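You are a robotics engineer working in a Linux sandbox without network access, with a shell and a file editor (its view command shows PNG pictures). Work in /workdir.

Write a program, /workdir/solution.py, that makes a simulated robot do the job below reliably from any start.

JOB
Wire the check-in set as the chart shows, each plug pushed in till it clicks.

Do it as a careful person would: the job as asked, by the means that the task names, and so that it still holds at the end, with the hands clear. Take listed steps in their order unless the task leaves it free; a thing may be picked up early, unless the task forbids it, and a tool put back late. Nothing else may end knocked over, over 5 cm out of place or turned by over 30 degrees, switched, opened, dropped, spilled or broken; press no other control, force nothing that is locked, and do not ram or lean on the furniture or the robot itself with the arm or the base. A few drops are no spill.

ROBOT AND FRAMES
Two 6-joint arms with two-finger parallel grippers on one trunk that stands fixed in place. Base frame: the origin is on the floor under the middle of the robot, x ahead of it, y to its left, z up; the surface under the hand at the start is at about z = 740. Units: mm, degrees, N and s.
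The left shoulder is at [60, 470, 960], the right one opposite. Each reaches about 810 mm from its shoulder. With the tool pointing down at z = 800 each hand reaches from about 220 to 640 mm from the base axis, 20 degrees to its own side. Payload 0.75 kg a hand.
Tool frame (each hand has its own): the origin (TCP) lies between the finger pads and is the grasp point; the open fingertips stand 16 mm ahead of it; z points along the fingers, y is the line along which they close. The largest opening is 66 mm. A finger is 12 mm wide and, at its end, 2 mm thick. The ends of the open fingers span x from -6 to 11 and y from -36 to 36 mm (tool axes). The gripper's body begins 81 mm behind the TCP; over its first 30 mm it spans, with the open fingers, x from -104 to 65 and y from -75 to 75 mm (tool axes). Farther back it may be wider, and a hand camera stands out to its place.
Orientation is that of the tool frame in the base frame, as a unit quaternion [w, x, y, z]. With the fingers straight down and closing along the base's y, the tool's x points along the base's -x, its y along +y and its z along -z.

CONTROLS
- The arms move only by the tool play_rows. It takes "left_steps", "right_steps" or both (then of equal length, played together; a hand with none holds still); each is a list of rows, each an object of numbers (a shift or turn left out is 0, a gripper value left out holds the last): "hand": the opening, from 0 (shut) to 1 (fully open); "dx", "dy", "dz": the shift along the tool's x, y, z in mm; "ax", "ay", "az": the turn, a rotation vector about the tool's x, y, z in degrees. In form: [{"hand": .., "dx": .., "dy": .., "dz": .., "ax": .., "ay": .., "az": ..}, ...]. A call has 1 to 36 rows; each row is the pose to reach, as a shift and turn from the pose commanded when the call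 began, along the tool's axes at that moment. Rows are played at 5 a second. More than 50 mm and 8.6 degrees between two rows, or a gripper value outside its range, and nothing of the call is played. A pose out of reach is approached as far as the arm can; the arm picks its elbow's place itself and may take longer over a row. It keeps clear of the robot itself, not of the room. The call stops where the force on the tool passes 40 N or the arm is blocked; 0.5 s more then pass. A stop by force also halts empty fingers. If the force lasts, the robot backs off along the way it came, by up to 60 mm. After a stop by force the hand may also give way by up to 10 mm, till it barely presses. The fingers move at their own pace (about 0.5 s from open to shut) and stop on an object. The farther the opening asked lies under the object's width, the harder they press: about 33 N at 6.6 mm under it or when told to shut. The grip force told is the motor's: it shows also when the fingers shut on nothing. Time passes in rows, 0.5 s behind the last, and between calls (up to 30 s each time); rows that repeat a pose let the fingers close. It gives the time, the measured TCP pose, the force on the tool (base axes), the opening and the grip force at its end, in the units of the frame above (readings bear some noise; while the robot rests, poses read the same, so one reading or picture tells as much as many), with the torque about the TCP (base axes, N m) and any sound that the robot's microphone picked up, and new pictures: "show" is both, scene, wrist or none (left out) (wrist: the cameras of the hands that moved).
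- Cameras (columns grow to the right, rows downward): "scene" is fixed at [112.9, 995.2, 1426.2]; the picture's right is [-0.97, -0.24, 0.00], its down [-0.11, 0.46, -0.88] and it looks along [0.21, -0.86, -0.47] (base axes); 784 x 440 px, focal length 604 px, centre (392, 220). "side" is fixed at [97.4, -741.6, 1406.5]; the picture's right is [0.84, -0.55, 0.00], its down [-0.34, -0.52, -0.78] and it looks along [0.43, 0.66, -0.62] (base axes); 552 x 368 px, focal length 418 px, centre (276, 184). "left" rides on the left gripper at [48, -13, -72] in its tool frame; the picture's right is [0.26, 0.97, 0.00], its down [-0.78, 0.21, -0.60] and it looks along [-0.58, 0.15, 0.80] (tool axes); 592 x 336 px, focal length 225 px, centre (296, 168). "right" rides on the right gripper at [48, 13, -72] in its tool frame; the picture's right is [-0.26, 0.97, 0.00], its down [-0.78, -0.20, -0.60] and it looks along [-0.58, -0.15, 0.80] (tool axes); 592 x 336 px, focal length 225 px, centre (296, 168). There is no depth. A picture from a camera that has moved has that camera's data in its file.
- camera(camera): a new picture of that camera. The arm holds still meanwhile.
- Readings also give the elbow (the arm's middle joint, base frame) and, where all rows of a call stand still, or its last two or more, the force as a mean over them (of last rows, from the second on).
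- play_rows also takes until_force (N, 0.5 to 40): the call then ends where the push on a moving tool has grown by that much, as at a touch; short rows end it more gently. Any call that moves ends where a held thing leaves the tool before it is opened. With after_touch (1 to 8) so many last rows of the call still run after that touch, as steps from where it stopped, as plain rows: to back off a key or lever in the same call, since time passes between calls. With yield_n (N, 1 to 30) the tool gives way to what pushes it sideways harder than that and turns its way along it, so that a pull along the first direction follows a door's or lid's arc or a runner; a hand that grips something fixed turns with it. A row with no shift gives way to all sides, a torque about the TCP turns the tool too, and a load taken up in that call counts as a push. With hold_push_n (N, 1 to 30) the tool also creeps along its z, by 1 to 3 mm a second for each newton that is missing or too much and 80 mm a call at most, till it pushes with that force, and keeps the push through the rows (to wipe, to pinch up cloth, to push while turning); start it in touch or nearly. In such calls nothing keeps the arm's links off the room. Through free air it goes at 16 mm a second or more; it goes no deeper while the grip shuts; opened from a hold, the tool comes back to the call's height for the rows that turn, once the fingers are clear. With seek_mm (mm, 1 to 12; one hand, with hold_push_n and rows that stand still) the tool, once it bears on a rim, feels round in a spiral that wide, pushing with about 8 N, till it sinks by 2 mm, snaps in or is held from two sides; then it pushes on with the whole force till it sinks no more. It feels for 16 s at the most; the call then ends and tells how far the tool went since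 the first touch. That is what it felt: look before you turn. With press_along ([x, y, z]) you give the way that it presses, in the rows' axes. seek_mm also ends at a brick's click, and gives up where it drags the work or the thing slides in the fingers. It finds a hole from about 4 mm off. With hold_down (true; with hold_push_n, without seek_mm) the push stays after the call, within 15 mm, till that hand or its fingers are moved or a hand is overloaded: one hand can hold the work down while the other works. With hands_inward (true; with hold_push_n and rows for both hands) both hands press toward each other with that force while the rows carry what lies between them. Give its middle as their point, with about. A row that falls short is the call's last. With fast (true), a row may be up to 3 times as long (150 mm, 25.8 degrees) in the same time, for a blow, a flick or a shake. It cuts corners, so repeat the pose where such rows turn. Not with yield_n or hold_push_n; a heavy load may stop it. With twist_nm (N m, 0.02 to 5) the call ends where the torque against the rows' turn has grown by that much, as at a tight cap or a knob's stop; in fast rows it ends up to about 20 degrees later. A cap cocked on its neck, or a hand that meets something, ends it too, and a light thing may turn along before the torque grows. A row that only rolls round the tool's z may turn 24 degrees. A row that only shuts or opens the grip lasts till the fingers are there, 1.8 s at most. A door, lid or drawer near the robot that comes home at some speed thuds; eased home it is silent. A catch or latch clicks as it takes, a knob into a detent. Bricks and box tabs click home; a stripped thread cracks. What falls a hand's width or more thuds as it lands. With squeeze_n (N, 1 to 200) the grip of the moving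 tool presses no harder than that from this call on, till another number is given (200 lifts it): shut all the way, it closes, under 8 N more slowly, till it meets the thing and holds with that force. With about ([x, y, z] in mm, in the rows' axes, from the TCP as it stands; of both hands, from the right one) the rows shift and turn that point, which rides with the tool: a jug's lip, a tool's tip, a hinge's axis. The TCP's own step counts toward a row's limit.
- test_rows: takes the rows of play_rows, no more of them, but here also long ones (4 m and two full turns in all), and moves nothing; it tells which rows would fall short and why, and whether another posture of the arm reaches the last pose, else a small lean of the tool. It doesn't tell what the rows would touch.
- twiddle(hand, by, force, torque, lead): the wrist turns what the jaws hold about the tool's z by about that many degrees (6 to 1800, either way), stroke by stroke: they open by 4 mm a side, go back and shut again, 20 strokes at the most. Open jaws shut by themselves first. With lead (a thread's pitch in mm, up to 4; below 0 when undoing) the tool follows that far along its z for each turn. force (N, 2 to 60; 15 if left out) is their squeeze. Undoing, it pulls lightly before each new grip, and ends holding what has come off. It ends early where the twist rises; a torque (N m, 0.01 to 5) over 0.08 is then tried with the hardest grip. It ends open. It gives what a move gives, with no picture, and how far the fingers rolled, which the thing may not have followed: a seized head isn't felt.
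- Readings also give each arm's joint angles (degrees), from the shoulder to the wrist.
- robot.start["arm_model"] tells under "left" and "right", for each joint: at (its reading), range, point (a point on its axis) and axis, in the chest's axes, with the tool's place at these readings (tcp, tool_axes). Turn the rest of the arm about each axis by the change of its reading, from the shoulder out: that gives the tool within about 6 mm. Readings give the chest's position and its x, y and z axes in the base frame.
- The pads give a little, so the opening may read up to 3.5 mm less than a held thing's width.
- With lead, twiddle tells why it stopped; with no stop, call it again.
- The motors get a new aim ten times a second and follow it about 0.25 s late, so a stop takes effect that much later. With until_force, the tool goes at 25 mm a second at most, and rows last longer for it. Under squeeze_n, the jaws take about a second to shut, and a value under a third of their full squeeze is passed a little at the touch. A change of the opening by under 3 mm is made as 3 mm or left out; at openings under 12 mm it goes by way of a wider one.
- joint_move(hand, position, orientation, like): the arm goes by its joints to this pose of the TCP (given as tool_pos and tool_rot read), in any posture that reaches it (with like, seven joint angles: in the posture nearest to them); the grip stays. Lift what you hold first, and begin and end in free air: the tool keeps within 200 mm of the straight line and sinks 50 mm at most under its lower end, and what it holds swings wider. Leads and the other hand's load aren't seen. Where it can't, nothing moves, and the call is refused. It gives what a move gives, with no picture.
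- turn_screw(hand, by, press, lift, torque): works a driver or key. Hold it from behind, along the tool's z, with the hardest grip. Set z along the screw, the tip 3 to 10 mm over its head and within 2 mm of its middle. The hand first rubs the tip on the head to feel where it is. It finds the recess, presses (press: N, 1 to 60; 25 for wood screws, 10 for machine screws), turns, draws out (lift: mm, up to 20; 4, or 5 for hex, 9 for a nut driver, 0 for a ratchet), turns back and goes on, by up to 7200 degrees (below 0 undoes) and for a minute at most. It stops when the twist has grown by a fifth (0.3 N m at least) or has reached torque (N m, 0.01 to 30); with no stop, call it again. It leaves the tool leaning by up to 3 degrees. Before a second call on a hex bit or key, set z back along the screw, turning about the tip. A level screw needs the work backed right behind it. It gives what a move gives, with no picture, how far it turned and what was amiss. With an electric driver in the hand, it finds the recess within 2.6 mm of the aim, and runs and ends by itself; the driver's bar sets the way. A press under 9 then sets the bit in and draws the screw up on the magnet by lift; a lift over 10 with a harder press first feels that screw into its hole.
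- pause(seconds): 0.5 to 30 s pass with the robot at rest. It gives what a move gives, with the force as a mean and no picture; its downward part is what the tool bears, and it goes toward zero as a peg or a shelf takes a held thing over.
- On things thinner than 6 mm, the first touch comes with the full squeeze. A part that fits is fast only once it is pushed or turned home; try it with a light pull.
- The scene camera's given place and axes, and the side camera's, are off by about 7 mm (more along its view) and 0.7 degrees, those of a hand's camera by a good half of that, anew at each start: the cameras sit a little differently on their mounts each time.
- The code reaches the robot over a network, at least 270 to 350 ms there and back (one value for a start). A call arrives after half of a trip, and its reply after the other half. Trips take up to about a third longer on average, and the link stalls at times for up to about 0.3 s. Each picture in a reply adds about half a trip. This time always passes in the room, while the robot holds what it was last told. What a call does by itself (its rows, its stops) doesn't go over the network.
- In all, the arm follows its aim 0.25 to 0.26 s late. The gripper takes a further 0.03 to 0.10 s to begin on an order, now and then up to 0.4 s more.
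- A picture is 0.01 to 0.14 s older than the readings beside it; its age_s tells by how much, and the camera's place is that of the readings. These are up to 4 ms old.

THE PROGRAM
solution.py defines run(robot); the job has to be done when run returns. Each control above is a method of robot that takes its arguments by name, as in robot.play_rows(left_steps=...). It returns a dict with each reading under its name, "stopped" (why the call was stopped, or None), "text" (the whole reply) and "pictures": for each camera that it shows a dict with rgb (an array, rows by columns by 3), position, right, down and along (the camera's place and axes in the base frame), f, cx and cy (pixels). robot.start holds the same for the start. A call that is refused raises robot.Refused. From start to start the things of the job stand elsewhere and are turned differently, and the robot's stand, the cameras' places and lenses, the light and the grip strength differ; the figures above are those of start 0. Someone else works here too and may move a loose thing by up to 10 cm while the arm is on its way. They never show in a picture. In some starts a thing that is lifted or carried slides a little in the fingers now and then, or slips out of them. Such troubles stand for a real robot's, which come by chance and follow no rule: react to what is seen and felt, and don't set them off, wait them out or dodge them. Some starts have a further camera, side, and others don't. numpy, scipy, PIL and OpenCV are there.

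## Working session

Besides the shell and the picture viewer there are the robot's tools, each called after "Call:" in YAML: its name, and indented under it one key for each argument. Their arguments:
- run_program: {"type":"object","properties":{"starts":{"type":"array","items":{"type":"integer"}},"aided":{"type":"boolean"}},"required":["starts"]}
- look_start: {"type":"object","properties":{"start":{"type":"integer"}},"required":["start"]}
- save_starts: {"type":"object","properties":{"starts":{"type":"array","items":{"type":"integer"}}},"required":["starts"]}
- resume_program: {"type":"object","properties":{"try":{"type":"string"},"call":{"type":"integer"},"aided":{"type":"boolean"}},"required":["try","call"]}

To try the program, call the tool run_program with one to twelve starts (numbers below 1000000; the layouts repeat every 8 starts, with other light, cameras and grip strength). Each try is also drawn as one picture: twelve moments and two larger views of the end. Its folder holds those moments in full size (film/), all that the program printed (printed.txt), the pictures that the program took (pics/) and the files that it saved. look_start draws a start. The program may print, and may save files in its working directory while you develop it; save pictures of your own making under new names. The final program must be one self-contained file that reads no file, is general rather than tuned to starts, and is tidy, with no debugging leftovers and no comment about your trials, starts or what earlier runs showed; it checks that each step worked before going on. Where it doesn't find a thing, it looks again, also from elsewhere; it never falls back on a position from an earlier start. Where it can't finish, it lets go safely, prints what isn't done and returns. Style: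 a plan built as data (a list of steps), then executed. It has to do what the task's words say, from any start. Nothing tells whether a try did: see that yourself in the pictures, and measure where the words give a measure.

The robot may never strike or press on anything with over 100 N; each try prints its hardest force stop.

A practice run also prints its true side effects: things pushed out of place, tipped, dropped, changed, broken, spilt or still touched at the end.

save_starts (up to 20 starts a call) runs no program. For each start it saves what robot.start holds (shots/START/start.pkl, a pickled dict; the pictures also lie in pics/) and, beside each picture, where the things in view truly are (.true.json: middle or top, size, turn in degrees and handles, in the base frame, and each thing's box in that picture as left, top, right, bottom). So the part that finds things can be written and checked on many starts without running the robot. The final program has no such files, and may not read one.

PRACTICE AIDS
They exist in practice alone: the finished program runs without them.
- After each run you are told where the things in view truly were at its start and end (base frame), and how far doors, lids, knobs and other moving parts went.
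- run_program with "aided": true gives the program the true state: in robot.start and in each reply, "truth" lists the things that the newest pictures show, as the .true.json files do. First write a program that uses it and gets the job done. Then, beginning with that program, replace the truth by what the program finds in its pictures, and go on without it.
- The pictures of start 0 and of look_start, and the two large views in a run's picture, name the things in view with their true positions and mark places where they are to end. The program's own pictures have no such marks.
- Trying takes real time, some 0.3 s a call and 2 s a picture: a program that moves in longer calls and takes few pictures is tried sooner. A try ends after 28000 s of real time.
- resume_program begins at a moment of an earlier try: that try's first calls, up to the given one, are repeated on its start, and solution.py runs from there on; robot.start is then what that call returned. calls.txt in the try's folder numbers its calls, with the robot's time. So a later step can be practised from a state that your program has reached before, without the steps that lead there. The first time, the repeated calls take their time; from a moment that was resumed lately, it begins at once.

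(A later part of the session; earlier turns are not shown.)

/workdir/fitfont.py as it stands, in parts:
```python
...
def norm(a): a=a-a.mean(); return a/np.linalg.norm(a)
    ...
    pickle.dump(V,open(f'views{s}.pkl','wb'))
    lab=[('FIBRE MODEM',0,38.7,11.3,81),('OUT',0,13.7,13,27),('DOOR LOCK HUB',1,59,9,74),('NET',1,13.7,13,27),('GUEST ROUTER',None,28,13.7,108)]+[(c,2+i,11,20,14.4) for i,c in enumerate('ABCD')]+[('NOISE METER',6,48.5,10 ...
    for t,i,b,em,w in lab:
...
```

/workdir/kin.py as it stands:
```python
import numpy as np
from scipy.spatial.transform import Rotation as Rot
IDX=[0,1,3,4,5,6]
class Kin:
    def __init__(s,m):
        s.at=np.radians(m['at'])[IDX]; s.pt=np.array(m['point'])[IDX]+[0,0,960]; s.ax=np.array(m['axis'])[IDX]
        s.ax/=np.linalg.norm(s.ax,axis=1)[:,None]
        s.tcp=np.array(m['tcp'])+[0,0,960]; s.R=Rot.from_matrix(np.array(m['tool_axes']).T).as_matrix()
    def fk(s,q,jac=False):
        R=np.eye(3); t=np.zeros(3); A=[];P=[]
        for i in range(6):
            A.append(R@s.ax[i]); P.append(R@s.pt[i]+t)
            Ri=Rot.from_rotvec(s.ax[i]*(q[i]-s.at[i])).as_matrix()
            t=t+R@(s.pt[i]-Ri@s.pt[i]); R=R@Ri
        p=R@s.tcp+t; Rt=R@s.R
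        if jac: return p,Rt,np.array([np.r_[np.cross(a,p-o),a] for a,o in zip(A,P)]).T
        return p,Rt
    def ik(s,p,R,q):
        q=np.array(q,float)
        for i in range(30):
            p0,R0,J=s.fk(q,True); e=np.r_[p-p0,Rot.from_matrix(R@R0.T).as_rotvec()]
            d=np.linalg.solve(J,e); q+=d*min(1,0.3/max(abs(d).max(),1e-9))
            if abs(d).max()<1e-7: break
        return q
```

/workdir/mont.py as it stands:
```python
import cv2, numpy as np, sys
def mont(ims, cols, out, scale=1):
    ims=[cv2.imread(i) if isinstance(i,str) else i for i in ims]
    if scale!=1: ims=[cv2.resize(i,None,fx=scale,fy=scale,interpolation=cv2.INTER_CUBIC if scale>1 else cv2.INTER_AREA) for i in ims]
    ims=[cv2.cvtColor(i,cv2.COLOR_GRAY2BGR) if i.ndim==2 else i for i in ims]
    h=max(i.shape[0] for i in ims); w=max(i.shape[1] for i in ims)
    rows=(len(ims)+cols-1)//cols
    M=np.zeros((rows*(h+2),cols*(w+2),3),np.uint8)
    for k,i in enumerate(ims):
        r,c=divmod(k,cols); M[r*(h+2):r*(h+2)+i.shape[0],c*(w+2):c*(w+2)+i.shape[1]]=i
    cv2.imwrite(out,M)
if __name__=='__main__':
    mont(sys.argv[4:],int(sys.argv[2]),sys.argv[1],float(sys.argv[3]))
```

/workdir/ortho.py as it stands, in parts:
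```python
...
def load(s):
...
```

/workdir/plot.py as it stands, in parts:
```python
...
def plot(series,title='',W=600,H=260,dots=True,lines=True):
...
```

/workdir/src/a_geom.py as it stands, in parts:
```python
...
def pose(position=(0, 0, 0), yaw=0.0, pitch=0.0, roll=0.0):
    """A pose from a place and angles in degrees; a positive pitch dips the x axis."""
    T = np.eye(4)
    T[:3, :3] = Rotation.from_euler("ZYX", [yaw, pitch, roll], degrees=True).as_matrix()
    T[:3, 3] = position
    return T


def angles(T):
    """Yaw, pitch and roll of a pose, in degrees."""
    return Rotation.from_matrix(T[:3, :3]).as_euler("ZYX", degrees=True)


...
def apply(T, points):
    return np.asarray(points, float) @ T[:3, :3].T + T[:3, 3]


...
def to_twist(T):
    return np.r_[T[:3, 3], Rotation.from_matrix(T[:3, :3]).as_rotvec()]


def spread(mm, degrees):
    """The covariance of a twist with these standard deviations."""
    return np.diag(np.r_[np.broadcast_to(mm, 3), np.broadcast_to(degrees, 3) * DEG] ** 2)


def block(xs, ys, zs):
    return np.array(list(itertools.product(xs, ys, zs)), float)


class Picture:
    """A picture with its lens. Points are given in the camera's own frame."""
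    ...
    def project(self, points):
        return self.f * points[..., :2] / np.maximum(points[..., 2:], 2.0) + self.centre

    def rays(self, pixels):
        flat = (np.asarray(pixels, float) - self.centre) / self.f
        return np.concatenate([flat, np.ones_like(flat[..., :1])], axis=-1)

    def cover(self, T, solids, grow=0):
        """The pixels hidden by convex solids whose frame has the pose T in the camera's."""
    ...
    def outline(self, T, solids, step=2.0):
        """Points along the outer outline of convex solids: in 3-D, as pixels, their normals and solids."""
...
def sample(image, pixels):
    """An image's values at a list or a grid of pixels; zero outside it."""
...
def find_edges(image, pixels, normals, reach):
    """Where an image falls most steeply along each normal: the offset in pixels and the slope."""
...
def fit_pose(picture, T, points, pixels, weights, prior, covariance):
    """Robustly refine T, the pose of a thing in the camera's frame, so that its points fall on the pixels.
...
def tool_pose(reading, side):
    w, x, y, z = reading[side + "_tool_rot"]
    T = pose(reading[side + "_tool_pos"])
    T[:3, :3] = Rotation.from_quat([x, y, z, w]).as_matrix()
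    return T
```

View /workdir/v/a.png

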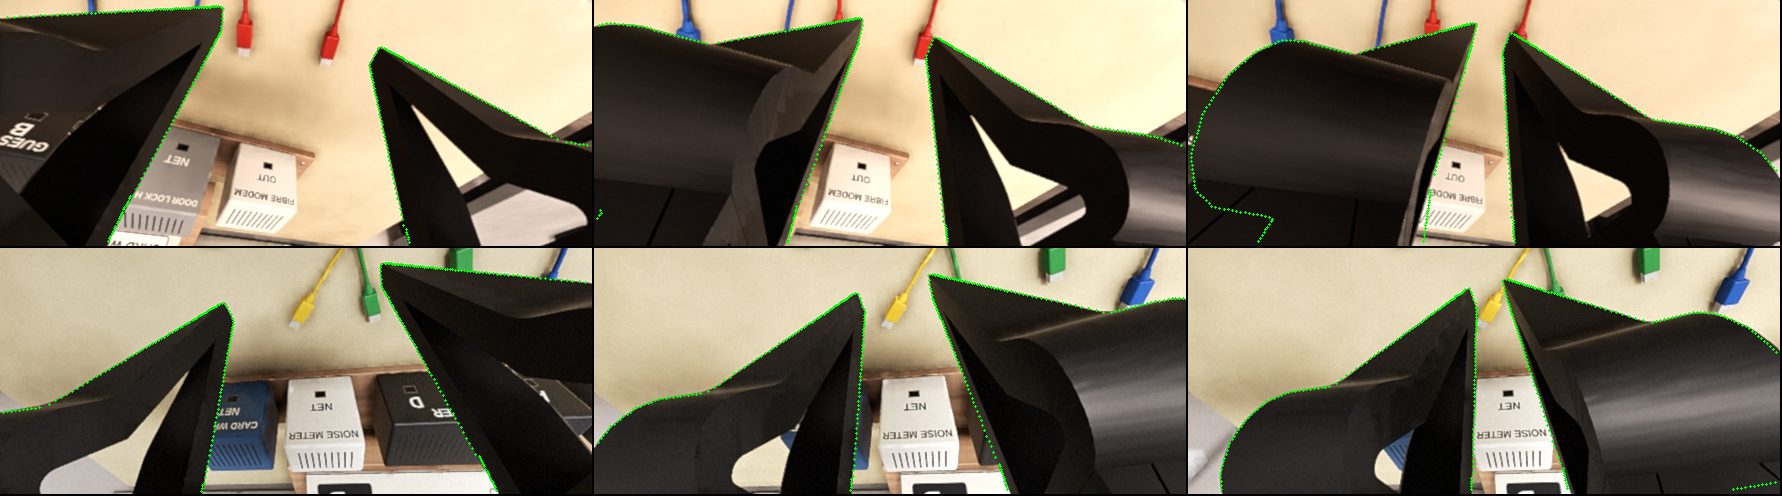

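```bash
cd /workdir; cat > src/b_set.py <<'E'
# ---------------------------------------------------------------------------
# What the set and the chart look like
#
# Set frame: the origin lies amid the router's ports, x runs into the boxes,
# y to the left and z up. A drawing's (u, v) is (-y, z) in the plane x = 0.
# ---------------------------------------------------------------------------

# Bold capitals as advance and pen strokes (x, y, x, y, ...), in hundredths of the type size.
FONT = {
    "A": (72, [11, 4, 34, 64, 38, 64, 61, 4], [20, 23, 52, 23]),
    "B": (72, [13, 5, 13, 63, 45, 63, 56, 57, 56, 45, 44, 35, 14, 35], [44, 35, 59, 28, 60, 14, 48, 6, 13, 5]),
    "C": (72, [61, 51, 53, 62, 38, 65, 21, 60, 11, 44, 11, 25, 21, 9, 38, 4, 53, 8, 62, 19]),
    "D": (72, [13, 5, 13, 63, 38, 63, 54, 56, 61, 42, 61, 27, 54, 13, 38, 6, 13, 5]),
    "E": (67, [56, 63, 13, 63, 13, 5, 58, 5], [14, 35, 53, 35]),
    "F": (61, [53, 63, 13, 63, 13, 4], [14, 31, 51, 31]),
    "G": (78, [62, 52, 54, 62, 39, 65, 21, 60, 11, 44, 11, 25, 21, 9, 39, 4, 54, 7, 65, 14, 65, 30, 46, 30]),
    "H": (72, [14, 4, 14, 65], [58, 4, 58, 65], [14, 35, 58, 35]),
    "I": (28, [14, 4, 14, 65]),
    "K": (72, [14, 4, 14, 65], [57, 65, 16, 27], [31, 38, 60, 4]),
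    "L": (61, [13, 65, 13, 5, 53, 5]),
    "M": (83, [13, 4, 13, 64, 19, 64, 42, 5, 64, 64, 70, 64, 70, 4]),
    "N": (72, [13, 4, 13, 64, 17, 64, 55, 5, 59, 5, 59, 65]),
    "O": (78, [39, 65, 21, 60, 11, 44, 11, 25, 21, 9, 39, 4, 57, 9, 67, 25, 67, 44, 57, 60, 39, 65]),
    "R": (72, [13, 4, 13, 63, 47, 63, 59, 55, 59, 41, 46, 32, 14, 32], [42, 31, 60, 4]),
    "S": (67, [54, 54, 47, 63, 33, 65, 19, 62, 12, 51, 19, 40, 47, 31, 56, 20, 49, 8, 33, 4, 18, 7, 10, 16]),
    "T": (61, [6, 63, 55, 63], [31, 63, 31, 4]),
    "U": (72, [13, 65, 13, 22, 20, 9, 36, 4, 52, 9, 59, 22, 59, 65]),
    "W": (94, [8, 65, 24, 5, 28, 5, 47, 64, 66, 5, 70, 5, 86, 65]),
    " ": (28,),
}

# Name: middle (u), half width, top (v), shade of the case and of its print, size and baseline of the name.
BOXES = {
    "FIBRE MODEM": (-290.0, 45, 54, 0.80, 0.10, 11.33, 39.2),
    "DOOR LOCK HUB": (-174.5, 41, 73, 0.35, 0.75, 8.68, 59.8),
    "GUEST ROUTER": (0.0, 99, 44, 0.08, 0.75, 13.55, 28.15),
    "NOISE METER": (174.5, 41, 64, 0.80, 0.10, 10.74, 48.9),
    "CARD WRITER": (289.0, 44, 49, 0.22, 0.75, 11.27, 33.9),
}
# Name: its box, middle (u), and the label above it with size and baseline.
SOCKETS = {
    "FIBRE MODEM": ("FIBRE MODEM", -290.0, "OUT", 13.0, 13.9),
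    "DOOR LOCK HUB": ("DOOR LOCK HUB", -174.5, "NET", 13.6, 13.85),
    "A": ("GUEST ROUTER", -66.0, "A", 20.3, 11.4),
    "B": ("GUEST ROUTER", -22.0, "B", 20.2, 11.4),
    "C": ("GUEST ROUTER", 22.0, "C", 19.5, 11.5),
    "D": ("GUEST ROUTER", 66.0, "D", 20.2, 11.4),
    "NOISE METER": ("NOISE METER", 174.5, "NET", 13.6, 13.85),
    "CARD WRITER": ("CARD WRITER", 289.0, "NET", 13.6, 13.85),
}
TABLE = -42.0  # height of the table top in the set frame


class Drawing:
    """A flat thing drawn in shades of grey, with a mask of where its look is known."""

    def __init__(self, half_width, bottom, top, scale):
        self.scale, self.left, self.top = scale, -half_width, top
        self.shade = np.zeros((round((top - bottom) * scale), round(2 * half_width * scale)), np.uint8)
        self.known = np.zeros_like(self.shade)
        self.shrunk = {}

    def pixels(self, u, v):
        return np.column_stack([(np.ravel(u) - self.left), (self.top - np.ravel(v))]) * self.scale - 0.5

    def patch(self, u, v, half_width, half_height, shade, layer=None):
        (left, top), (right, bottom) = np.round(
            self.pixels([u - half_width, u + half_width], [v + half_height, v - half_height]) + 0.5).astype(int)
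        (self.shade if layer is None else layer)[top:bottom, left:right] = 255 * shade

    def write(self, text, u, baseline, size, shade):
        pen = -sum(FONT[letter][0] for letter in text) / 2
        for letter in text:
            advance, *strokes = FONT[letter]
            for stroke in map(np.array, strokes):
                line = self.pixels(u + (stroke[::2] + pen) * size / 100, baseline + stroke[1::2] * size / 100)
                cv2.polylines(self.shade, [np.round(line * 16).astype(np.int32)], False, 255 * shade,
                              max(1, round(size * self.scale / 8)), cv2.LINE_AA, 4)
            pen += advance

    def shrink(self, factor):
        """Shade and mask at a coarser scale, and the matrix from their pixels to points in the drawing's frame."""
        if factor not in self.shrunk:
            layers = cv2.resize(np.dstack([self.shade, self.known]), None, fx=1 / factor, fy=1 / factor,
                                interpolation=cv2.INTER_AREA).astype(np.float32) / 255
            mm = factor / self.scale
            to_space = np.array([[0, 0, 0], [-mm, 0, -self.left - mm / 2], [0, -mm, self.top - mm / 2], [0, 0, 1]])
            self.shrunk[factor] = layers, to_space
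        return self.shrunk[factor]

    def render(self, picture, T):
        """Shade and mask as a camera would see them, T being the drawing's pose in its frame."""
        mm_per_pixel = np.hypot(*inv(T)[[0, 2], 3]) / picture.f
        layers, to_space = self.shrink(int(np.clip(round(0.6 * mm_per_pixel * self.scale), 2, 10)))
        lens = np.array([[2 * picture.f, 0, 2 * picture.centre[0] + 0.5],
                         [0, 2 * picture.f, 2 * picture.centre[1] + 0.5], [0, 0, 1]])
        height, width = picture.shape
        seen = cv2.warpPerspective(layers, lens @ T[:3] @ to_space, (2 * width, 2 * height))
        seen = cv2.resize(seen, (width, height), interpolation=cv2.INTER_AREA)
        facing = picture.rays(np.dstack(np.meshgrid(range(width), range(height)))) @ T[:3, 0]
        return seen[..., 0], (seen[..., 1] > 0.99) & (facing > 0.2)


def draw_fronts():
    fronts = Drawing(370, -42, 78, scale=10)
    fronts.patch(0, 18, 370, 60, 0.5)
    for name, (u, half, top, case, ink, size, baseline) in BOXES.items():
        fronts.patch(u, (top - 28) / 2, half, (top + 28) / 2, case)
        fronts.patch(u, (top - 28) / 2, half - 2.5, (top + 28) / 2 - 3, 1, fronts.known)
        fronts.write(name, u, baseline, size, ink)
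    for box, u, label, size, baseline in SOCKETS.values():
        fronts.write(label, u, baseline, size, BOXES[box][4])
        fronts.patch(u, 0, 7.1, 5.3, 0.5)
        fronts.patch(u, 0, 6.4, 4.6, 0.06)
    return fronts


def detail(image, mask, fine, coarse):
    """The band of an image between two blurs, reckoned from the masked pixels alone."""
    mask = mask.astype(np.float32)
    blurs = [cv2.GaussianBlur(image * mask, (0, 0), s) / (cv2.GaussianBlur(mask, (0, 0), s) + 1e-4)
             for s in (fine, coarse)]
    return (blurs[0] - blurs[1]) * mask


def search(picture, free, drawing, planes, factor, margin):
    """Slide a drawing over candidate planes (poses in the camera's frame); gives the best score and pose."""
    layers, to_space = drawing.shrink(factor)
    mm = factor / drawing.scale
    template = detail(layers[..., 0], np.ones(layers.shape[:2]), 0.7, 3)
    across, up = (round(m / mm) for m in margin)
    columns, rows = np.meshgrid(range(-across, template.shape[1] + across), range(-up, template.shape[0] + up))
    grid = np.dstack([columns, rows, np.ones_like(rows)]) @ to_space[:3].T
    best = (-1.0, None)
    for plane in planes:
        pixels = picture.project(apply(plane, grid))
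        mask = sample(free, pixels) > 0.99
        flat = detail(sample(picture.grey, pixels), mask, 0.7, 3)
        energy = [cv2.matchTemplate(a, b, cv2.TM_CCORR) for a, b in
                  ((flat ** 2, np.ones_like(template)), (mask.astype(np.float32), template ** 2))]
        floor = 0.4 * (template ** 2).sum()
        scores = cv2.matchTemplate(flat, template, cv2.TM_CCORR) / np.sqrt(
            np.maximum(energy[0], 1e3) * np.maximum(energy[1], floor))
        _, score, _, (column, row) = cv2.minMaxLoc(scores)
        if score > best[0]:
            best = score, plane @ pose([0, (across - column) * mm, (up - row) * mm])
    return best


def match_tiles(picture, free, drawing, T, size, reach):
    """Match small tiles of a picture to the drawing as seen at T; gives points, pixels and weights."""
    shade, known = drawing.render(picture, T)
    mask = known & free
    real = detail(picture.grey, mask, 0.8, 5)
    model = np.pad(detail(shade, mask if reach <= 3 else known, 1.1, 5), reach)
    down, across = np.gradient(np.pad(cv2.GaussianBlur(shade, (0, 0), 1.1), reach, mode="edge"))
    energy = (across ** 2 + down ** 2)[reach:-reach, reach:-reach] * mask
    camera = inv(T)
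    found = []
    for top, left in itertools.product(*(range(0, n - size // 2, size // 2) for n in picture.shape)):
        tile = np.s_[top:top + size, left:left + size]
        inside = mask[tile]
        if energy[tile].sum() < 0.04 or inside.sum() < 90:
            continue
        height, width = inside.shape
        window = model[top:top + height + 2 * reach, left:left + width + 2 * reach]
        norms = cv2.matchTemplate(window ** 2, inside.astype(np.float32), cv2.TM_CCORR)
        scores = cv2.matchTemplate(window, real[tile], cv2.TM_CCORR) / np.sqrt(
            np.maximum(norms, 0.03) * ((real[tile] ** 2).sum() + 1))
        _, score, _, (column, row) = cv2.minMaxLoc(scores)
        if score < 0.6:
            continue
        there = np.s_[top + row:top + row + height, left + column:left + column + width]
        slopes = np.column_stack([across[there][inside], down[there][inside]])
        expected, values = model[there][inside], real[tile][inside]
        error = values * (expected @ expected) / (expected @ values) - expected
        tensor = slopes.T @ slopes + 1e-3 * np.eye(2)
        fine = np.clip(np.linalg.solve(tensor, slopes.T @ error), -1, 1)
        covariance = 30 * np.mean((error - slopes @ fine) ** 2) * np.linalg.inv(tensor)
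        covariance += np.eye(2) * (0.12 * reach) ** 2
        strength = (slopes ** 2).sum(axis=1) + 1e-12
        pixel = strength @ np.argwhere(inside)[:, ::-1] / strength.sum() + [left, top]
        ray = camera[:3, :3] @ picture.rays(pixel + [column - reach, row - reach] + fine)
        found.append((camera[:3, 3] - ray * camera[0, 3] / ray[0], pixel,
                      np.linalg.cholesky(np.linalg.inv(covariance)).T))
    return [np.array(part) for part in zip(*found)]


def align(picture, free, drawing, prior, covariance, reaches):
    """Refine a drawing's pose in the camera's frame; gives it, its covariance and the count of tiles that agree."""
    T, result = prior, (prior, covariance, 0)
    for reach in reaches:
        matches = match_tiles(picture, free, drawing, T, 28 if reach <= 3 else 44, reach)
        if matches:
            T, uncertainty, errors = fit_pose(picture, T, *matches, prior, covariance)
            result = T, uncertainty, int((errors < 2).sum())
    return result


E
cat > src/c_fing.py <<'E'
# ---------------------------------------------------------------------------
# The fingers in the hand's own camera
# ---------------------------------------------------------------------------

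FULL_OPENING = 66.0
FINGER_TIP = np.r_[block([-0.6, 9.0], [0, 1.83], [15.6]),
                   [[-21.7, 5.7, -42], [-21.7, 8.7, -42], [20.6, 6.3, -42], [20.6, 27.1, -42]]]
FINGER_KNUCKLE = np.array([[17.95 + 10.2 * np.cos(a), y, z + 10.2 * np.sin(a)]
                           for a in np.linspace(-100, 100, 11) * DEG for y, z in ((7.0, -51.2), (26.1, -49.9))])
FINGER_ROOT = np.r_[block([-21.7, 18], [6.3, 24], [-42]), block([-25, 18], [8.5, 24], [-70])]


def fingers(opening, parts=(FINGER_TIP, FINGER_KNUCKLE, FINGER_ROOT)):
    """Both fingers as convex solids in the tool frame."""
    return [(part + [0, opening / 2, 0]) * [1, sign, 1] for part in parts for sign in (1, -1)]


def fit_fingers(shots, stated):
    """The tool's pose in its camera's frame, from the dark fingers' outline in (picture, opening) pairs.

    Also gives the share of the fingertips' outline that was found where it should be.
    """
    def contrast(T):
        total = 0.0
        for (picture, _), (points, _, normals, part) in zip(shots, outlines):
            pixels = picture.project(apply(T, points[part < 2]))
            inner, outer = (sample(picture.grey, pixels + k * normals[part < 2]) for k in (-4, 4))
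            total += np.clip(outer - inner, 0, 60).sum()
        return total

    outlines = [picture.outline(stated, fingers(opening), 8) for picture, opening in shots]
    offsets = block(np.arange(-8, 9, 2), np.arange(-10, 11, 2), np.arange(-12, 13, 3))
    T = max((pose(offset) @ stated for offset in offsets), key=contrast)
    for reach in (16, 10, 6, 3, 3):
        found, expected = [], 0
        for picture, opening in shots:
            points, pixels, normals, part = picture.outline(T, fingers(opening), 4)
            offset, slope = find_edges(-picture.grey, pixels, normals, reach)
            good = (slope > 8) & (part < 4)
            found.append([a[good] for a in (points, pixels + offset[:, None] * normals, normals, part)])
            expected += (part < 2).sum()
        points, pixels, normals, part = (np.concatenate(parts) for parts in zip(*found))
        T, _, errors = fit_pose(shots[0][0], T, points, pixels, normals[:, None] * 4 / reach, stated, spread(5, 0.25))
    return T, np.sum((errors < 1.5) & (part < 2)) / expected


E
cat > dev.py <<'E'
import glob,pickle,sys,time
for _f in sorted(glob.glob('/workdir/src/*.py')): exec(compile(open(_f).read(),_f,'exec'))
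from mont import mont
from plot import plot
np.set_printoptions(suppress=True,linewidth=200,precision=2)
def LOG(r): return pickle.load(open(f'/workdir/runs/{r}/log.pkl','rb'))
E
cat > t1.py <<'E'
from dev import *
F=draw_fronts(); OUT=[]
for s in (1,3):
    L=LOG(f'004_start{s}'); V=pickle.load(open(f'views{s}.pkl','rb')); M={}
    for h in ('left','right'):
        sh=[(Picture(o['pictures'][h]),o[h+'_opening'],o) for n,k,o in L if k and k.get('tag')=='fing' and k['h']==h]
        st=inv(sh[0][0].in_base)@tool_pose(sh[0][2],h)
        for sel in ([0],[0,3],[0,1,2,3,4]):
            T,q=fit_fingers([sh[i][:2] for i in sel],st); print(s,h,inv(T)[:3,3],angles(inv(T)),q)
        M[h]=T
    for i,v in enumerate(V):
        h=v['h']; pic=Picture(v['o']['pictures'][h]); free=~pic.cover(M[h],fingers(66),4)
        C=pose(v['C']); C[:3,:3]=v['R']; t=time.time()
        if i%16 in (0,3):
            sc,T=search(pic,free,F,[inv(pic.in_base)@pose(yaw=a)@pose([x,0,782]) for a in range(-28,29,4) for x in range(440,660,15)],30,(250,21))
            print('search',sc,(pic.in_base@T)[:3,3],angles(pic.in_base@T),(pic.in_base@inv(C))[:3,3],angles(pic.in_base@inv(C)),time.time()-t); t=time.time()
        T,cov,n=align(pic,free,F,inv(C),spread(10,3),(8,3,2))
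        E=inv(T); sd=np.sqrt(np.diag(cov))
        if i%2==0: print(h,v['C'],E[:3,3]-v['C'],to_twist(E@inv(C))[3:]/DEG,n,sd[3:]/DEG,round(time.time()-t,2))
        OUT.append((s,h,v['o'],E,cov,M[h]))
pickle.dump(OUT,open('loc.pkl','wb'))
E
python3 t1.py
```

```text
1 left [ 50.5  -12.   -71.61] [ 75.01   0.22 -36.81] 0.943127962085308
1 left [ 50.55 -11.28 -71.8 ] [ 75.27  -0.02 -36.69] 0.9304123711340206
1 left [ 50.55 -11.25 -71.85] [ 75.31   0.   -36.67] 0.9328358208955224
1 right [ 51.62  13.73 -71.42] [104.88  -0.24 -36.17] 0.943127962085308
1 right [ 51.51  13.06 -71.08] [104.63  -0.06 -36.07] 0.9539641943734015
1 right [ 51.51  13.12 -71.15] [104.65  -0.06 -36.04] 0.9682539682539683
search 0.4229811728000641 [530. -24. 794.] [0. 0. 0.] [518.59 -19.69 796.41] [-4.06 -1.36 -1.82] 1.067826271057129
left [-209.12  239.96  199.76] [-2.06 -0.54  0.25] [ 0.46 -0.29 -0.11] 52 [0.08 0.25 0.09] 0.16
left [-211.96    5.63  198.81] [-0.9   0.91 -1.56] [ 0.01 -0.38 -0.23] 68 [0.02 0.25 0.02] 0.18
search 0.44600197672843933 [514.79 -20.96 782.  ] [-4.  0.  0.] [517.24 -19.46 778.57] [-5.05  0.68 -0.84] 1.0336835384368896
left [-223.08  -37.51   98.32] [ 0.2   1.07 -0.31] [-0.04  0.   -0.28] 70 [0.02 0.13 0.05] 0.2
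left [-176.41  134.74   64.97] [-0.4  -2.17  1.22] [0.25 0.43 0.25] 45 [0.03 0.36 0.09] 0.16
left [-123.96  306.58   51.25] [-0.57 -0.69  0.37] [-0.13  0.23  0.09] 65 [0.06 0.26 0.32] 0.19
left [-115.16  204.72   50.94] [-1.82 -2.16 -0.44] [ 0.14 -0.19  0.63] 48 [0.04 0.39 0.15] 0.14
left [-115.99  105.58   49.32] [-1.09 -2.19 -1.01] [ 0.13 -0.38  0.29] 53 [0.02 0.17 0.03] 0.17
left [-118.19    9.21   47.71] [-0.35  0.64 -1.04] [ 0.02 -0.54 -0.33] 88 [0.02 0.21 0.02] 0.21
search 0.4098280668258667 [531.43   1.93 797.  ] [-4.  0.  0.] [530.29   3.49 799.46] [-2.64 -1.51  2.45] 1.0058538913726807
right [-209.34 -237.51  200.15] [-2.03 -0.88 -3.22] [ 0.16 -0.47 -0.03] 53 [0.07 0.28 0.08] 0.14
right [-208.49   -5.92  196.86] [-0.93  0.94 -2.01] [-0.03 -0.46 -0.23] 82 [0.02 0.25 0.02] 0.19
search 0.33218976855278015 [531.64   4.93 776.  ] [-4.  0.  0.] [519.47   6.35 784.36] [-1.83  0.23  2.15] 1.0157666206359863
right [-221.91   37.39   95.59] [ 0.38  1.28 -1.99] [-0.03 -0.47 -0.33] 75 [0.02 0.15 0.04] 0.17
right [-180.51 -132.57   62.37] [ 0.03  1.15 -1.46] [-0.02 -0.45 -0.23] 48 [0.04 0.46 0.11] 0.13
right [-118.99 -299.72   53.4 ] [-1.57 -0.87  2.23] [ 0.61  1.12 -0.13] 67 [0.03 0.25 0.08] 0.16
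right [-115.92 -202.59   50.42] [-0.25  1.56  0.63] [-0.3   0.37 -0.82] 50 [0.04 0.35 0.18] 0.14
right [-116.09 -104.4    48.39] [-0.3   0.85 -1.87] [-0.07 -0.77 -0.29] 55 [0.02 0.2  0.02] 0.15
right [-116.12   -9.33   45.79] [-0.09  0.06 -1.93] [ 0.12 -0.93 -0.07] 93 [0.02 0.19 0.03] 0.21
3 left [ 45.2  -14.1  -69.39] [ 74.82   0.07 -36.79] 0.9823788546255506
3 left [ 45.08 -13.95 -69.8 ] [ 74.9    0.11 -36.6 ] 0.9804878048780488
3 left [ 45.13 -13.79 -69.84] [ 74.96   0.03 -36.6 ] 0.9716885743174924
3 right [ 49.19   9.96 -69.02] [105.09  -0.06 -36.47] 0.9644444444444444
3 right [ 49.24   9.67 -68.91] [104.99   0.08 -36.49] 0.9541062801932367
3 right [ 49.24   9.53 -68.91] [104.94   0.14 -36.44] 0.9407114624505929
search 0.4854259490966797 [527.35 -55.94 776.  ] [-8.  0.  0.] [521.87 -52.49 775.32] [-9.07  0.77  0.13] 0.9971742630004883
left [-213.75  228.02  195.89] [-4.25 -0.55 -4.72] [ 0.23 -1.28  0.16] 51 [0.05 0.21 0.06] 0.14
left [-211.81   -9.28  196.  ] [-2.93 -0.25 -3.33] [ 0.05 -0.93 -0.01] 66 [0.02 0.22 0.02] 0.16
search 0.3566122055053711 [547.44 -45.82 770.  ] [-12.   0.  -0.] [534.38 -44.77 776.04] [-8.19  0.8   1.8 ] 1.0358097553253174
left [-227.87  -53.2    97.05] [-1.48  0.05 -2.32] [-0.05 -0.61 -0.03] 58 [0.02 0.27 0.04] 0.16
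left [-186.45  118.3    63.59] [-0.67  1.28  0.11] [-0.11 -0.01 -0.43] 36 [0.1  0.44 0.58] 0.12
left [-132.2   291.88   53.64] [-0.08  0.    0.46] [-0.01  0.18  0.1 ] 58 [0.06 0.26 0.38] 0.16
left [-123.86  190.22   51.63] [-0.15 -1.25 -0.39] [ 0.17 -0.17  0.56] 75 [0.02 0.19 0.06] 0.18
left [-122.67   91.05   49.32] [ 0.04 -0.32 -0.71] [ 0.03 -0.26  0.09] 50 [0.01 0.1  0.02] 0.17
left [-121.11   -3.43   46.82] [-0.41  0.09 -0.94] [-0.03 -0.44 -0.09] 87 [0.04 0.21 0.13] 0.19
search 0.5056833028793335 [527.76 -52.97 797.  ] [-8.  0.  0.] [531.34 -50.3  792.29] [-6.9  -0.86  0.72] 1.0680246353149414
right [-206.76 -241.31  197.78] [-3.27 -1.57 -0.13] [ 0.12 -0.46  0.07] 55 [0.05 0.22 0.06] 0.16
right [-209.3    -9.96  198.43] [-3.2   0.39 -3.41] [-0.04 -0.98 -0.06] 76 [0.02 0.27 0.02] 0.19
search 0.44222256541252136 [529.02 -44.05 785.  ] [-8.  0.  0.] [529.48 -48.2  782.97] [-6.56 -0.5   0.31] 1.0749576091766357
right [-220.78   35.48   99.21] [-0.67 -0.07 -3.02] [ 0.02 -0.75 -0.03] 84 [0.02 0.13 0.03] 0.19
right [-179.58 -135.7    65.04] [-0.19  0.35 -0.36] [ 0.04 -0.15 -0.12] 41 [0.04 0.49 0.11] 0.14
right [-115.96 -304.09   55.7 ] [-0.14 -0.18  0.26] [ 0.18  0.15 -0.24] 68 [0.03 0.19 0.06] 0.17
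right [-114.61 -206.06   51.94] [-0.13  0.81 -0.37] [-0.13 -0.26 -0.58] 61 [0.03 0.25 0.15] 0.16
right [-115.88 -107.62   49.91] [-0.48  0.36 -1.71] [-0.09 -0.83 -0.14] 54 [0.02 0.24 0.02] 0.16
right [-117.05  -13.17   48.53] [-0.21 -0.23 -1.96] [-0.   -0.94  0.05] 97 [0.02 0.17 0.02] 0.22
```

```bash
cd /workdir; python3 - <<'E'
s=open('src/b_set.py').read()
s=s.replace('''def detail(image''','''def draw_chart(names=("",) * 4, ports=("",) * 4):
    """The chart's form, with the given device names and port letters in its rows."""
    chart = Drawing(210, -148.5, 148.5, scale=4)
    chart.patch(0, 0, 210, 148.5, 0.85)
    chart.patch(150.3, -18.3, 41, 118.3, 0.1)
    chart.patch(156, -18.3, 50, 126, 1, chart.known)
    chart.patch(-128, -34, 74, 100, 1, chart.known)
    chart.write("GUEST", 150.3, 85.4, 16.4, 0.85)
    chart.write("ROUTER", 150.3, 68.2, 16.4, 0.85)
    for v, name, port in zip(CHART_ROWS, names, ports):
        chart.patch(-126, v, 67.2, 18, 0.1)
        chart.patch(-126, v, 66.2, 17, 0.85)
        chart.patch(29, v, 88, 4.2, 0.45)
        chart.patch(127.5, v, 11, 11, 0.45)
        chart.patch(26, v - 4, 82, 10, 1, chart.known)
        if name:
            size = 11750 / sum(FONT[letter][0] for letter in name)
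            chart.write(name, -126, v - 0.344 * size, size, 0.1)
            chart.write(port, 164.5, v - 16.3, 47, 0.85)
        else:
            chart.patch(-126, v, 58, 5, 0.5)
            chart.patch(164.5, v, 14, 16, 0.5)
            chart.patch(-126, v, 61, 9, 0, chart.known)
            chart.patch(164.5, v, 20, 20, 0, chart.known)
    return chart


def detail(image''')
s=s.replace('''in the set frame
''','''in the set frame
CHART_ROWS = (41.6, -8.9, -59.4, -109.9)
''',1)
open('src/b_set.py','w').write(s)
E
cat > t2.py <<'E'
from dev import *
from kin import Kin,IDX
O=pickle.load(open('loc.pkl','rb')); F=draw_fronts(); CH=draw_chart(['FIBRE MODEM','DOOR LOCK HUB','NOISE METER','CARD WRITER'],'BCAD')
TC=pose([159.2+87.2,0,151],pitch=30); D=[]
for s,h,o,E,cov,M in O:
    pic=Picture(o['pictures'][h]); free=~pic.cover(M,fingers(66),4); T=inv(E)
    m1=match_tiles(pic,free,F,T,28,2)
    f2=free&~pic.cover(T,[block([0,85],[-u-w,-u+w],[-30,t]) for u,w,t,*_ in BOXES.values()],4)
    T2,c2,n=align(pic,f2,CH,T@TC,spread(4,1),(8,3)); m2=match_tiles(pic,f2,CH,T2,28,2)
    D.append([pic,T,m1,m2])
from scipy.optimize import minimize
def cost(p):
    TC=pose([p[0],p[2],p[1]],pitch=30); c=0
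    for d in D:
        pic,T,m1,m2=d[:4]
        m=[np.concatenate(x) for x in zip(m1,[apply(TC,m2[0]*p[3]),m2[1],m2[2]*.6])] if m2 else m1
        T,cov,e=fit_pose(pic,T,*m,T,spread(30,10)); c+=np.log1p(e**2/3).sum(); d[4:]=[T,cov,e]
    return c
p0=np.array([246.4,151,0,1]); r=minimize(cost,p0,method='Nelder-Mead',options=dict(initial_simplex=np.r_[[p0],p0+np.diag([2,2,1,.01])],xatol=.05,fatol=1)); print(r.x.round(4).tolist(),r.fun); cost(r.x)
print(np.median(np.concatenate([d[6] for d in D])), 'pitch diff',np.mean([to_twist(inv(d[1])@d[4])[4]/DEG for d in D]),np.std([to_twist(inv(d[1])@d[4])[4]/DEG for d in D]))
pickle.dump([(s,h,o,inv(d[4]),d[5],M) for (s,h,o,E,cov,M),d in zip(O,D)],open('loc2.pkl','wb'))
E
python3 t2.py; cat > t3.py <<'E'
from dev import *
from kin import Kin,IDX
from scipy.optimize import least_squares
O=pickle.load(open('loc2.pkl','rb')); ims=[]
for s in (1,3):
    L=LOG(f'004_start{s}'); K={h:Kin(L[0][2]['arm_model'][h]) for h in ('left','right')}; D=[]
    for ss,h,o,E,cov,M in O:
        if ss!=s: continue
        T=tool_pose(o,h); q=np.radians(o[h+'_joint angles'])[IDX]; J=K[h].fk(q,True)[2]; D.append((h,T,J,E@M,q))
    def dq(p):
        S=pose(p[:3],yaw=p[3]); return np.array([np.linalg.solve(J,np.r_[(S@E)[:3,3]-T[:3,3],to_twist(S@E@inv(T))[3:]]) for h,T,J,E,q in D])/DEG
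    def res(p):
        d=dq(p).reshape(2,16,6); return np.r_[((d-np.median(d,1,keepdims=True))*[1,1,.5,.2,.5,.2]).ravel(),.1*d.mean(1).ravel()]
    p=least_squares(res,[525,-20,782,-3],loss='soft_l1',f_scale=.2).x; print(p); d=dq(p)
    for k in (0,1): ims.append(plot(list(np.clip(d[16*k:16*k+16].T,-5,5)),f'{s} {k} blue0 red1 green2 orange3 purple4 teal5',W=700,H=330))
    if s==1: print(np.degrees([x[4] for x in D[:16]]).T.round())
mont(ims,2,'v/a.png')
E
python3 t3.py
```

```text
[247.4561, 152.6045, -0.0991, 1.0045] 1740.9518567781301
0.5031072359222326 pitch diff -0.21002231940364646 0.3689859389108525
[517.49  -3.37 780.31  -1.94]
[[ 39.  53.  60.  67.  66.  58.  52.  41.  25.  32.  38.  43.  48.  52.  55.  56.]
 [  4.  18.  37.  31.  45.  40.  30.  20.  24.  27.  31.  35.  40.  47.  54.  57.]
 [113.  92.  63.  83.  69.  87. 105. 122. 120. 113. 106.  99.  88.  75.  61.  55.]
 [-16. -18. -16. -48. -33. -42. -51. -64. -64. -60. -54. -49. -44. -40. -36. -30.]
 [ 50.  59.  70.  50.  47.  38.  34.  24.   8.  19.  25.  30.  36.  43.  50.  46.]
 [ 45.  58.  53.  81.  63.  75.  90.  95.  74.  84.  83.  81.  79.  76.  73.  56.]]
[535.71 -59.07 780.06  -7.86]
```

View /workdir/v/a.png

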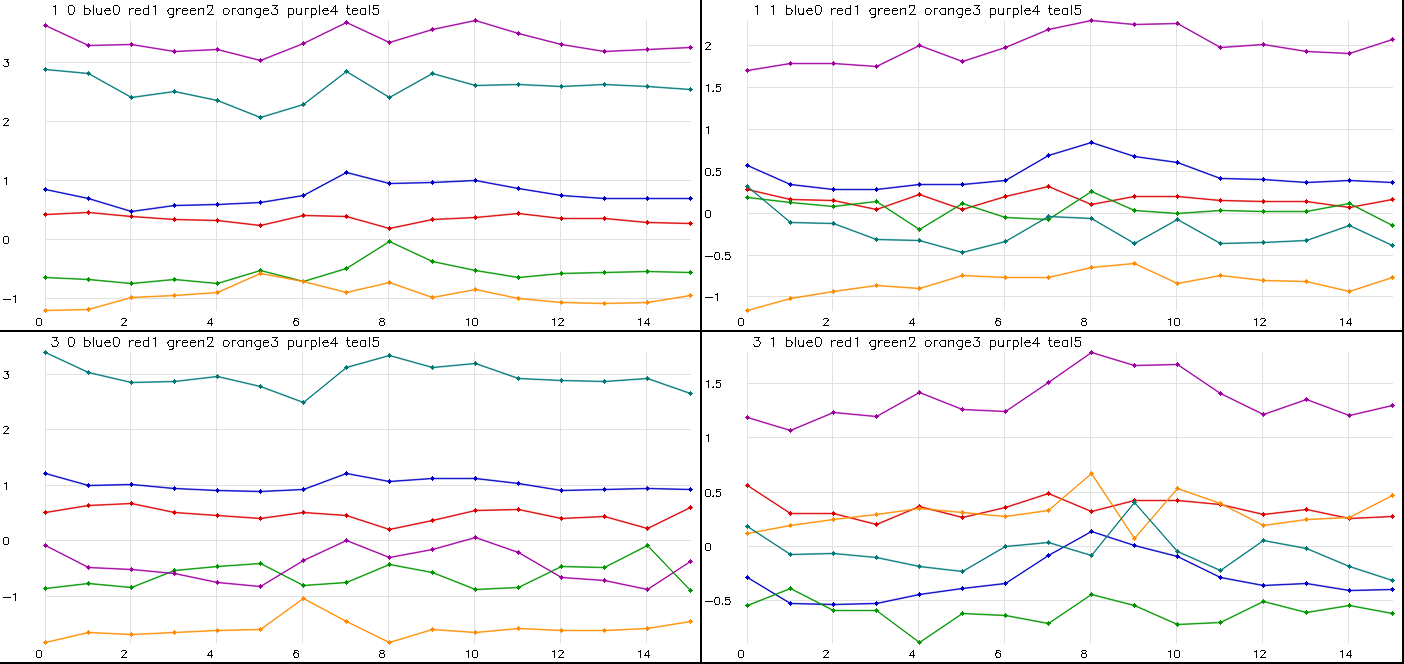

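```bash
cd /workdir; cat > t4.py <<'E'
from dev import *
import json
S={k:[] for k in ['blue','red','green','yellow','all']}; ims=[]
for s in range(16):
    o=pickle.load(open(f'shots/{s}/start.pkl','rb'))
    for h in ('left','right'):
        pic=Picture(o['pictures'][h]); l=np.log(cv2.GaussianBlur(pic.rgb,(0,0),.8)+10); c=np.dstack([l[...,0]-l[...,1],l[...,2]-l[...,1]])
        t=np.median(c[20:110,200:400].reshape(-1,2),0); c=c-t; print(t,np.median(pic.grey[20:110,200:400]).round(),end=' ')
        m=np.ones(pic.shape,bool); m[190:]=0; m&=pic.grey>45
        for th in json.load(open(f'shots/{s}/pics/000_{h}.true.json'))['things']:
            a,b,cc,d=th['box']; m[max(0,b-3):d+3,max(0,a-3):cc+3]=0
            if 'plug' in th['name'] and (cc-a)*(d-b)>250:
                k=th['name'].split()[0]; P=c[b:d,a:cc].reshape(-1,2); dr={'blue':[-.5,1],'red':[1,0],'green':[-1,-.5],'yellow':[0,-1]}[k]
                i=np.argsort(-P@dr)[:len(P)//4]; S[k].append(np.median(P[i],0))
        P=c[m]; S['all']+=list(P[np.random.choice(len(P),300)])
cv2.imwrite('v/a.png',plot([tuple(np.array(v).T) for v in S.values()],'logR/G vs logB/G rel. table',W=900,H=700,lines=False))
E
python3 t4.py
```

```text
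[ 0.07 -0.16] 224.0 Traceback (most recent call last):
  File "/workdir/t4.py", line 11, in <module>
    a,b,cc,d=th['box']; m[max(0,b-3):d+3,max(0,a-3):cc+3]=0
             ~~^^^^^^^
KeyError: 'box'
```

View /workdir/v/a.png

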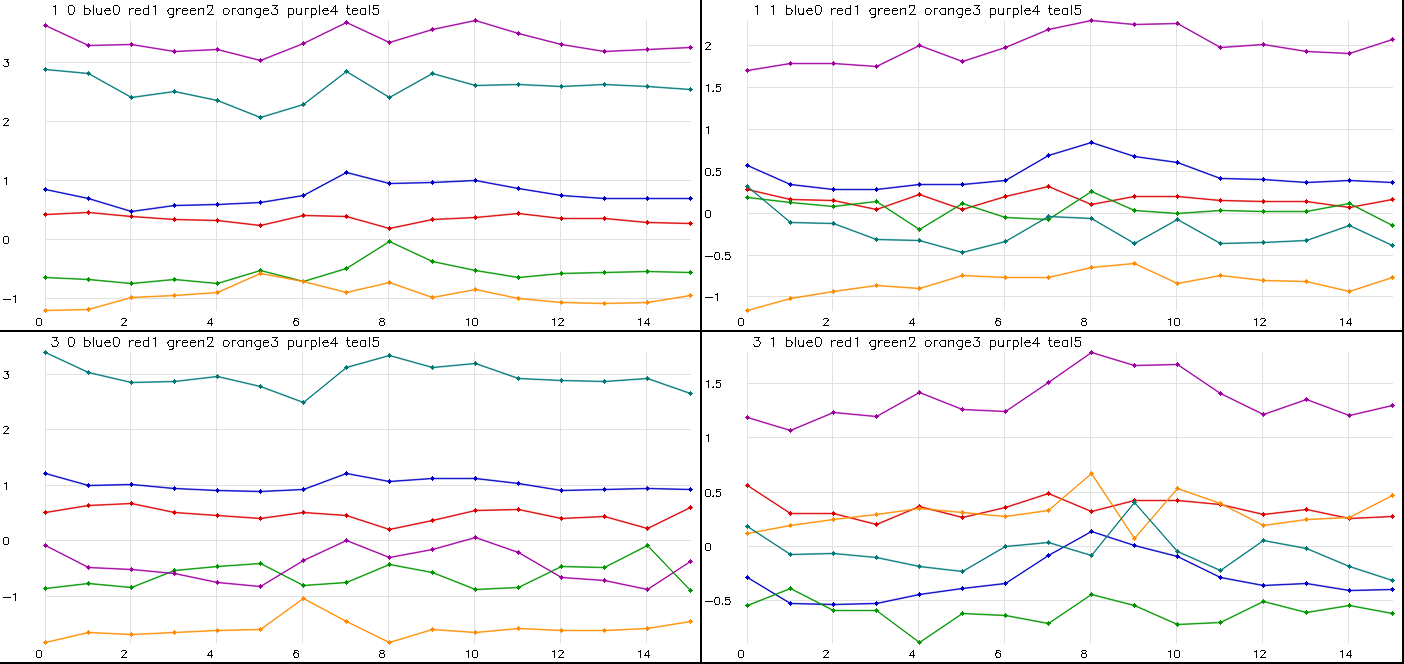

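```bash
cd /workdir; sed -i "s/th\['box'\]/th.get('box',[0,0,0,0])/; s/W=900,H=700/W=700,H=520/" t4.py; python3 t4.py
```

```text
[ 0.07 -0.16] 224.0 [ 0.03 -0.14] 206.0 [ 0.05 -0.13] 161.0 [ 0.06 -0.15] 171.0 [ 0.14 -0.3 ] 159.0 [ 0.15 -0.34] 157.0 [ 0.   -0.16] 241.0 [ 0.05 -0.14] 213.0 [ 0.03 -0.12] 181.0 [ 0.08 -0.16] 208.0 [ 0.08 -0.21] 208.0 [ 0.08 -0.22] 175.0 [ 0.06 -0.19] 192.0 [ 0.07 -0.21] 194.0 [ 0.07 -0.22] 179.0 [ 0.12 -0.27] 186.0 [ 0.07 -0.25] 208.0 [ 0.06 -0.23] 225.0 [ 0.03 -0.17] 233.0 [ 0.07 -0.22] 212.0 [ 0.12 -0.25] 186.0 [ 0.12 -0.25] 163.0 [ 0.09 -0.23] 175.0 [ 0.09 -0.23] 177.0 [ 0.06 -0.17] 195.0 [ 0.05 -0.18] 195.0 [ 0.03 -0.1 ] 208.0 [ 0.06 -0.13] 194.0 [ 0.06 -0.24] 164.0 [ 0.11 -0.27] 163.0 [ 0.08 -0.13] 209.0 [ 0.03 -0.12] 203.0 
```

View /workdir/v/a.png

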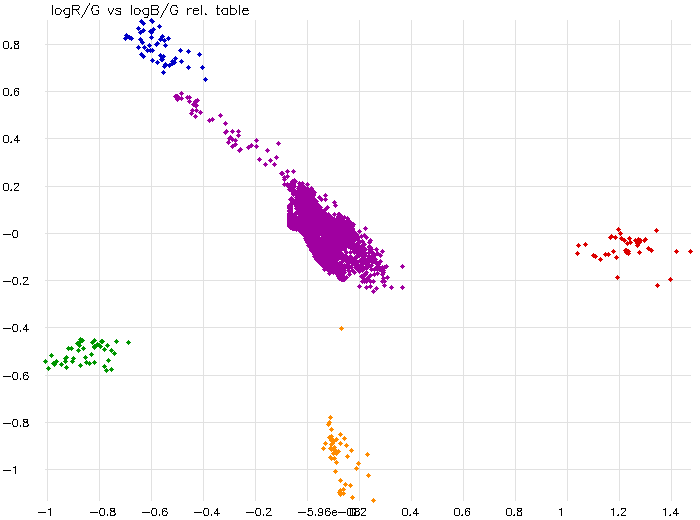

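```bash
cd /workdir; cat > fitplug.py <<'E'
from dev import *
O=pickle.load(open('loc2.pkl','rb'))
OPP={'blue':[-.8,-.1,1],'red':[1,-.7,-.4],'green':[-.7,1,-.3],'yellow':[.45,.4,-1]}
def solids(p):
    L,W,H,r,b0,b1,bl,nw,nt,nb,nl,zt=p
    a=np.linspace(0,2*np.pi,16,endpoint=False)
    ball=block([0,1],[0,1],[0,1])[1:]; ball/=np.linalg.norm(ball,axis=1)[:,None]
    body=np.concatenate([(np.array([L,W,H])/2-r+r*ball)*s for s in block([-1,1],[-1,1],[-1,1])])
    boot=np.r_[np.c_[0*a-L/2,b0*np.cos(a),b0*np.sin(a)],np.c_[0*a-L/2-bl,b1*np.cos(a),b1*np.sin(a)]]
    return [body,boot,block([L/2,L/2+nl],[-nw/2,nw/2],[nb,nt])]
def cedge(pic,uv,n,reach):
    d=sample(pic.rgb,uv-n*(reach+.5))-sample(pic.rgb,uv+n*(reach+.5)); d/=np.linalg.norm(d,axis=1)[:,None]+1e-6
    r=[find_edges(pic.rgb@d[i].astype(np.float32),uv[i:i+1],n[i:i+1],reach) for i in range(len(uv))]
    return np.array([x[0][0] for x in r]),np.array([x[1][0] for x in r])
ims=[]
for s,S0 in ((1,pose([521,-3,782],yaw=-2)),(3,pose([530,-56,781],yaw=-7.3))):
    TH={}
    for ss,h,o,*_ in O:
        if ss==s:
            for t in o['truth']:
                if 'plug' in t['name']: TH[tuple(t['centre'][:2])]=t
    TH=list(TH.values()); Q=np.array([[*apply(inv(S0),t['centre'])[:2],t['yaw']+90-angles(S0)[0]] for t in TH])
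    D=[(Picture(o['pictures'][h]),inv(E),M) for ss,h,o,E,cov,M in O if ss==s]; D=[(pic,T,~pic.cover(M,fingers(66),5)) for pic,T,M in D]
    p=np.array([26,15,14,1.5,4.5,2.8,12,11.7,4,-4,11,-35.]); p0=p.copy(); PT=lambda q,p:pose([q[0],q[1],p[-1]],yaw=q[2])
    for it,reach in enumerate([10,8,5,3,2,2,2]):
        H=np.diag(np.r_[np.full(len(p),1/(3. if it>1 else .02)**2),np.full(Q.size,1e-3)]); g=-H@np.r_[p-p0,0*Q.ravel()]; E=[]
        for pic,T,free in D:
            for k,t in enumerate(TH):
                Tp=T@PT(Q[k],p)
                if Tp[2,3]<50 or np.linalg.norm(Tp[:3,3])>290 or t['tilt']!=90: continue
                X,uv,n,idx=pic.outline(Tp,solids(p),2); ok=sample(free,uv)>.9
                if it<4: ok&=idx<2
                if ok.sum()<20: continue
                X,uv,n,idx=X[ok],uv[ok],n[ok],idx[ok]
                off,sl=find_edges(pic.rgb@np.float32(OPP[t['name'].split()[0]]),uv,n,reach)
                if (idx==2).any(): off[idx==2],sl[idx==2]=cedge(pic,uv[idx==2],n[idx==2],reach)
                def dist(p,q):
                    d=np.zeros(len(uv))
                    for i,so in enumerate(solids(p)):
                        px=pic.project(apply(T@PT(q,p),so)); px=px[cv2.convexHull(px.astype(np.float32),returnPoints=False)[:,0]]; e=np.roll(px,-1,0)-px; nn=e[:,::-1]*[1,-1]/np.linalg.norm(e,axis=1)[:,None]
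                        if (idx==i).any(): d[idx==i]=-(uv[idx==i]@nn.T-(nn*px).sum(1)).max(1)
                    return d
                d0=dist(p,Q[k]); J=np.zeros((len(uv),len(g)))
                for j in range(len(p)): J[:,j]=(dist(p+np.eye(len(p))[j]*1e-2,Q[k])-d0)/1e-2
                for j in range(3): J[:,len(p)+3*k+j]=(dist(p,Q[k]+np.eye(3)[j]*1e-2)-d0)/1e-2
                w=(sl>4)/((reach/4)**2+off**2)/3; H+=J.T@(J*w[:,None]); g+=J.T@(w*off); E+=list(off[sl>4])
                if it==6 and np.linalg.norm(Tp[:3,3])<150 and ok.mean()>.95 and len(ims)<6*(1+(s>1)):
                    c=uv.mean(0); A=np.array([[4,0,150-4*c[0]],[0,4,150-4*c[1]]]); im=cv2.warpAffine(pic.rgb[...,::-1].astype(np.uint8),A,(300,300),flags=cv2.INTER_CUBIC)
                    for u in uv: cv2.circle(im,tuple(np.round(4*(u-c)+150).astype(int)),1,(255,0,255),-1)
                    ims.append(im)
        d=np.linalg.solve(H,g); p+=d[:len(p)]; Q+=d[len(p):].reshape(-1,3)
    print(np.median(np.abs(E)),p)
    ok=np.array([t['tilt']==90 for t in TH])&(np.diag(H)[len(p)::3]>1); A,_=cv2.estimateAffinePartial2D(Q[ok,:2],np.array([t['centre'][:2] for t in TH])[ok],ransacReprojThreshold=20)
    print('scale %.4f'%np.hypot(*A[:,0]),np.degrees(np.arctan2(A[1,0],A[0,0])),A[:,2],(Q[ok,:2]@A[:,:2].T+A[:,2]-np.array([t['centre'][:2] for t in TH])[ok]).T)
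mont(ims,6,'v/a.png')
E
time python3 fitplug.py
```

```text
0.26260271668434143 [ 27.37  14.86  13.71   2.     4.74   3.23   8.68  11.35   3.74  -3.77  10.81 -34.52]
scale 1.0025 -2.0658077571287543 [528.63  -3.23] [[ 0.02  0.26 -0.03 -0.02 -0.34 -0.07 -0.07  0.25]
 [-0.4   0.12 -0.04  0.24 -0.57  0.22  0.23  0.21]]
0.3544253706932068 [ 27.26  14.66  13.83   2.03   4.83   2.87  10.07  11.43   3.88  -3.95  10.98 -34.32]
scale 1.0044 -6.613353502396003 [536.79 -54.76] [[-2.57 -2.13  3.76  1.35 -0.4 ]
 [ 0.    0.22  0.73 -0.12 -0.84]]
real	0m5.702s
user	0m5.649s
sys	0m0.225s
```

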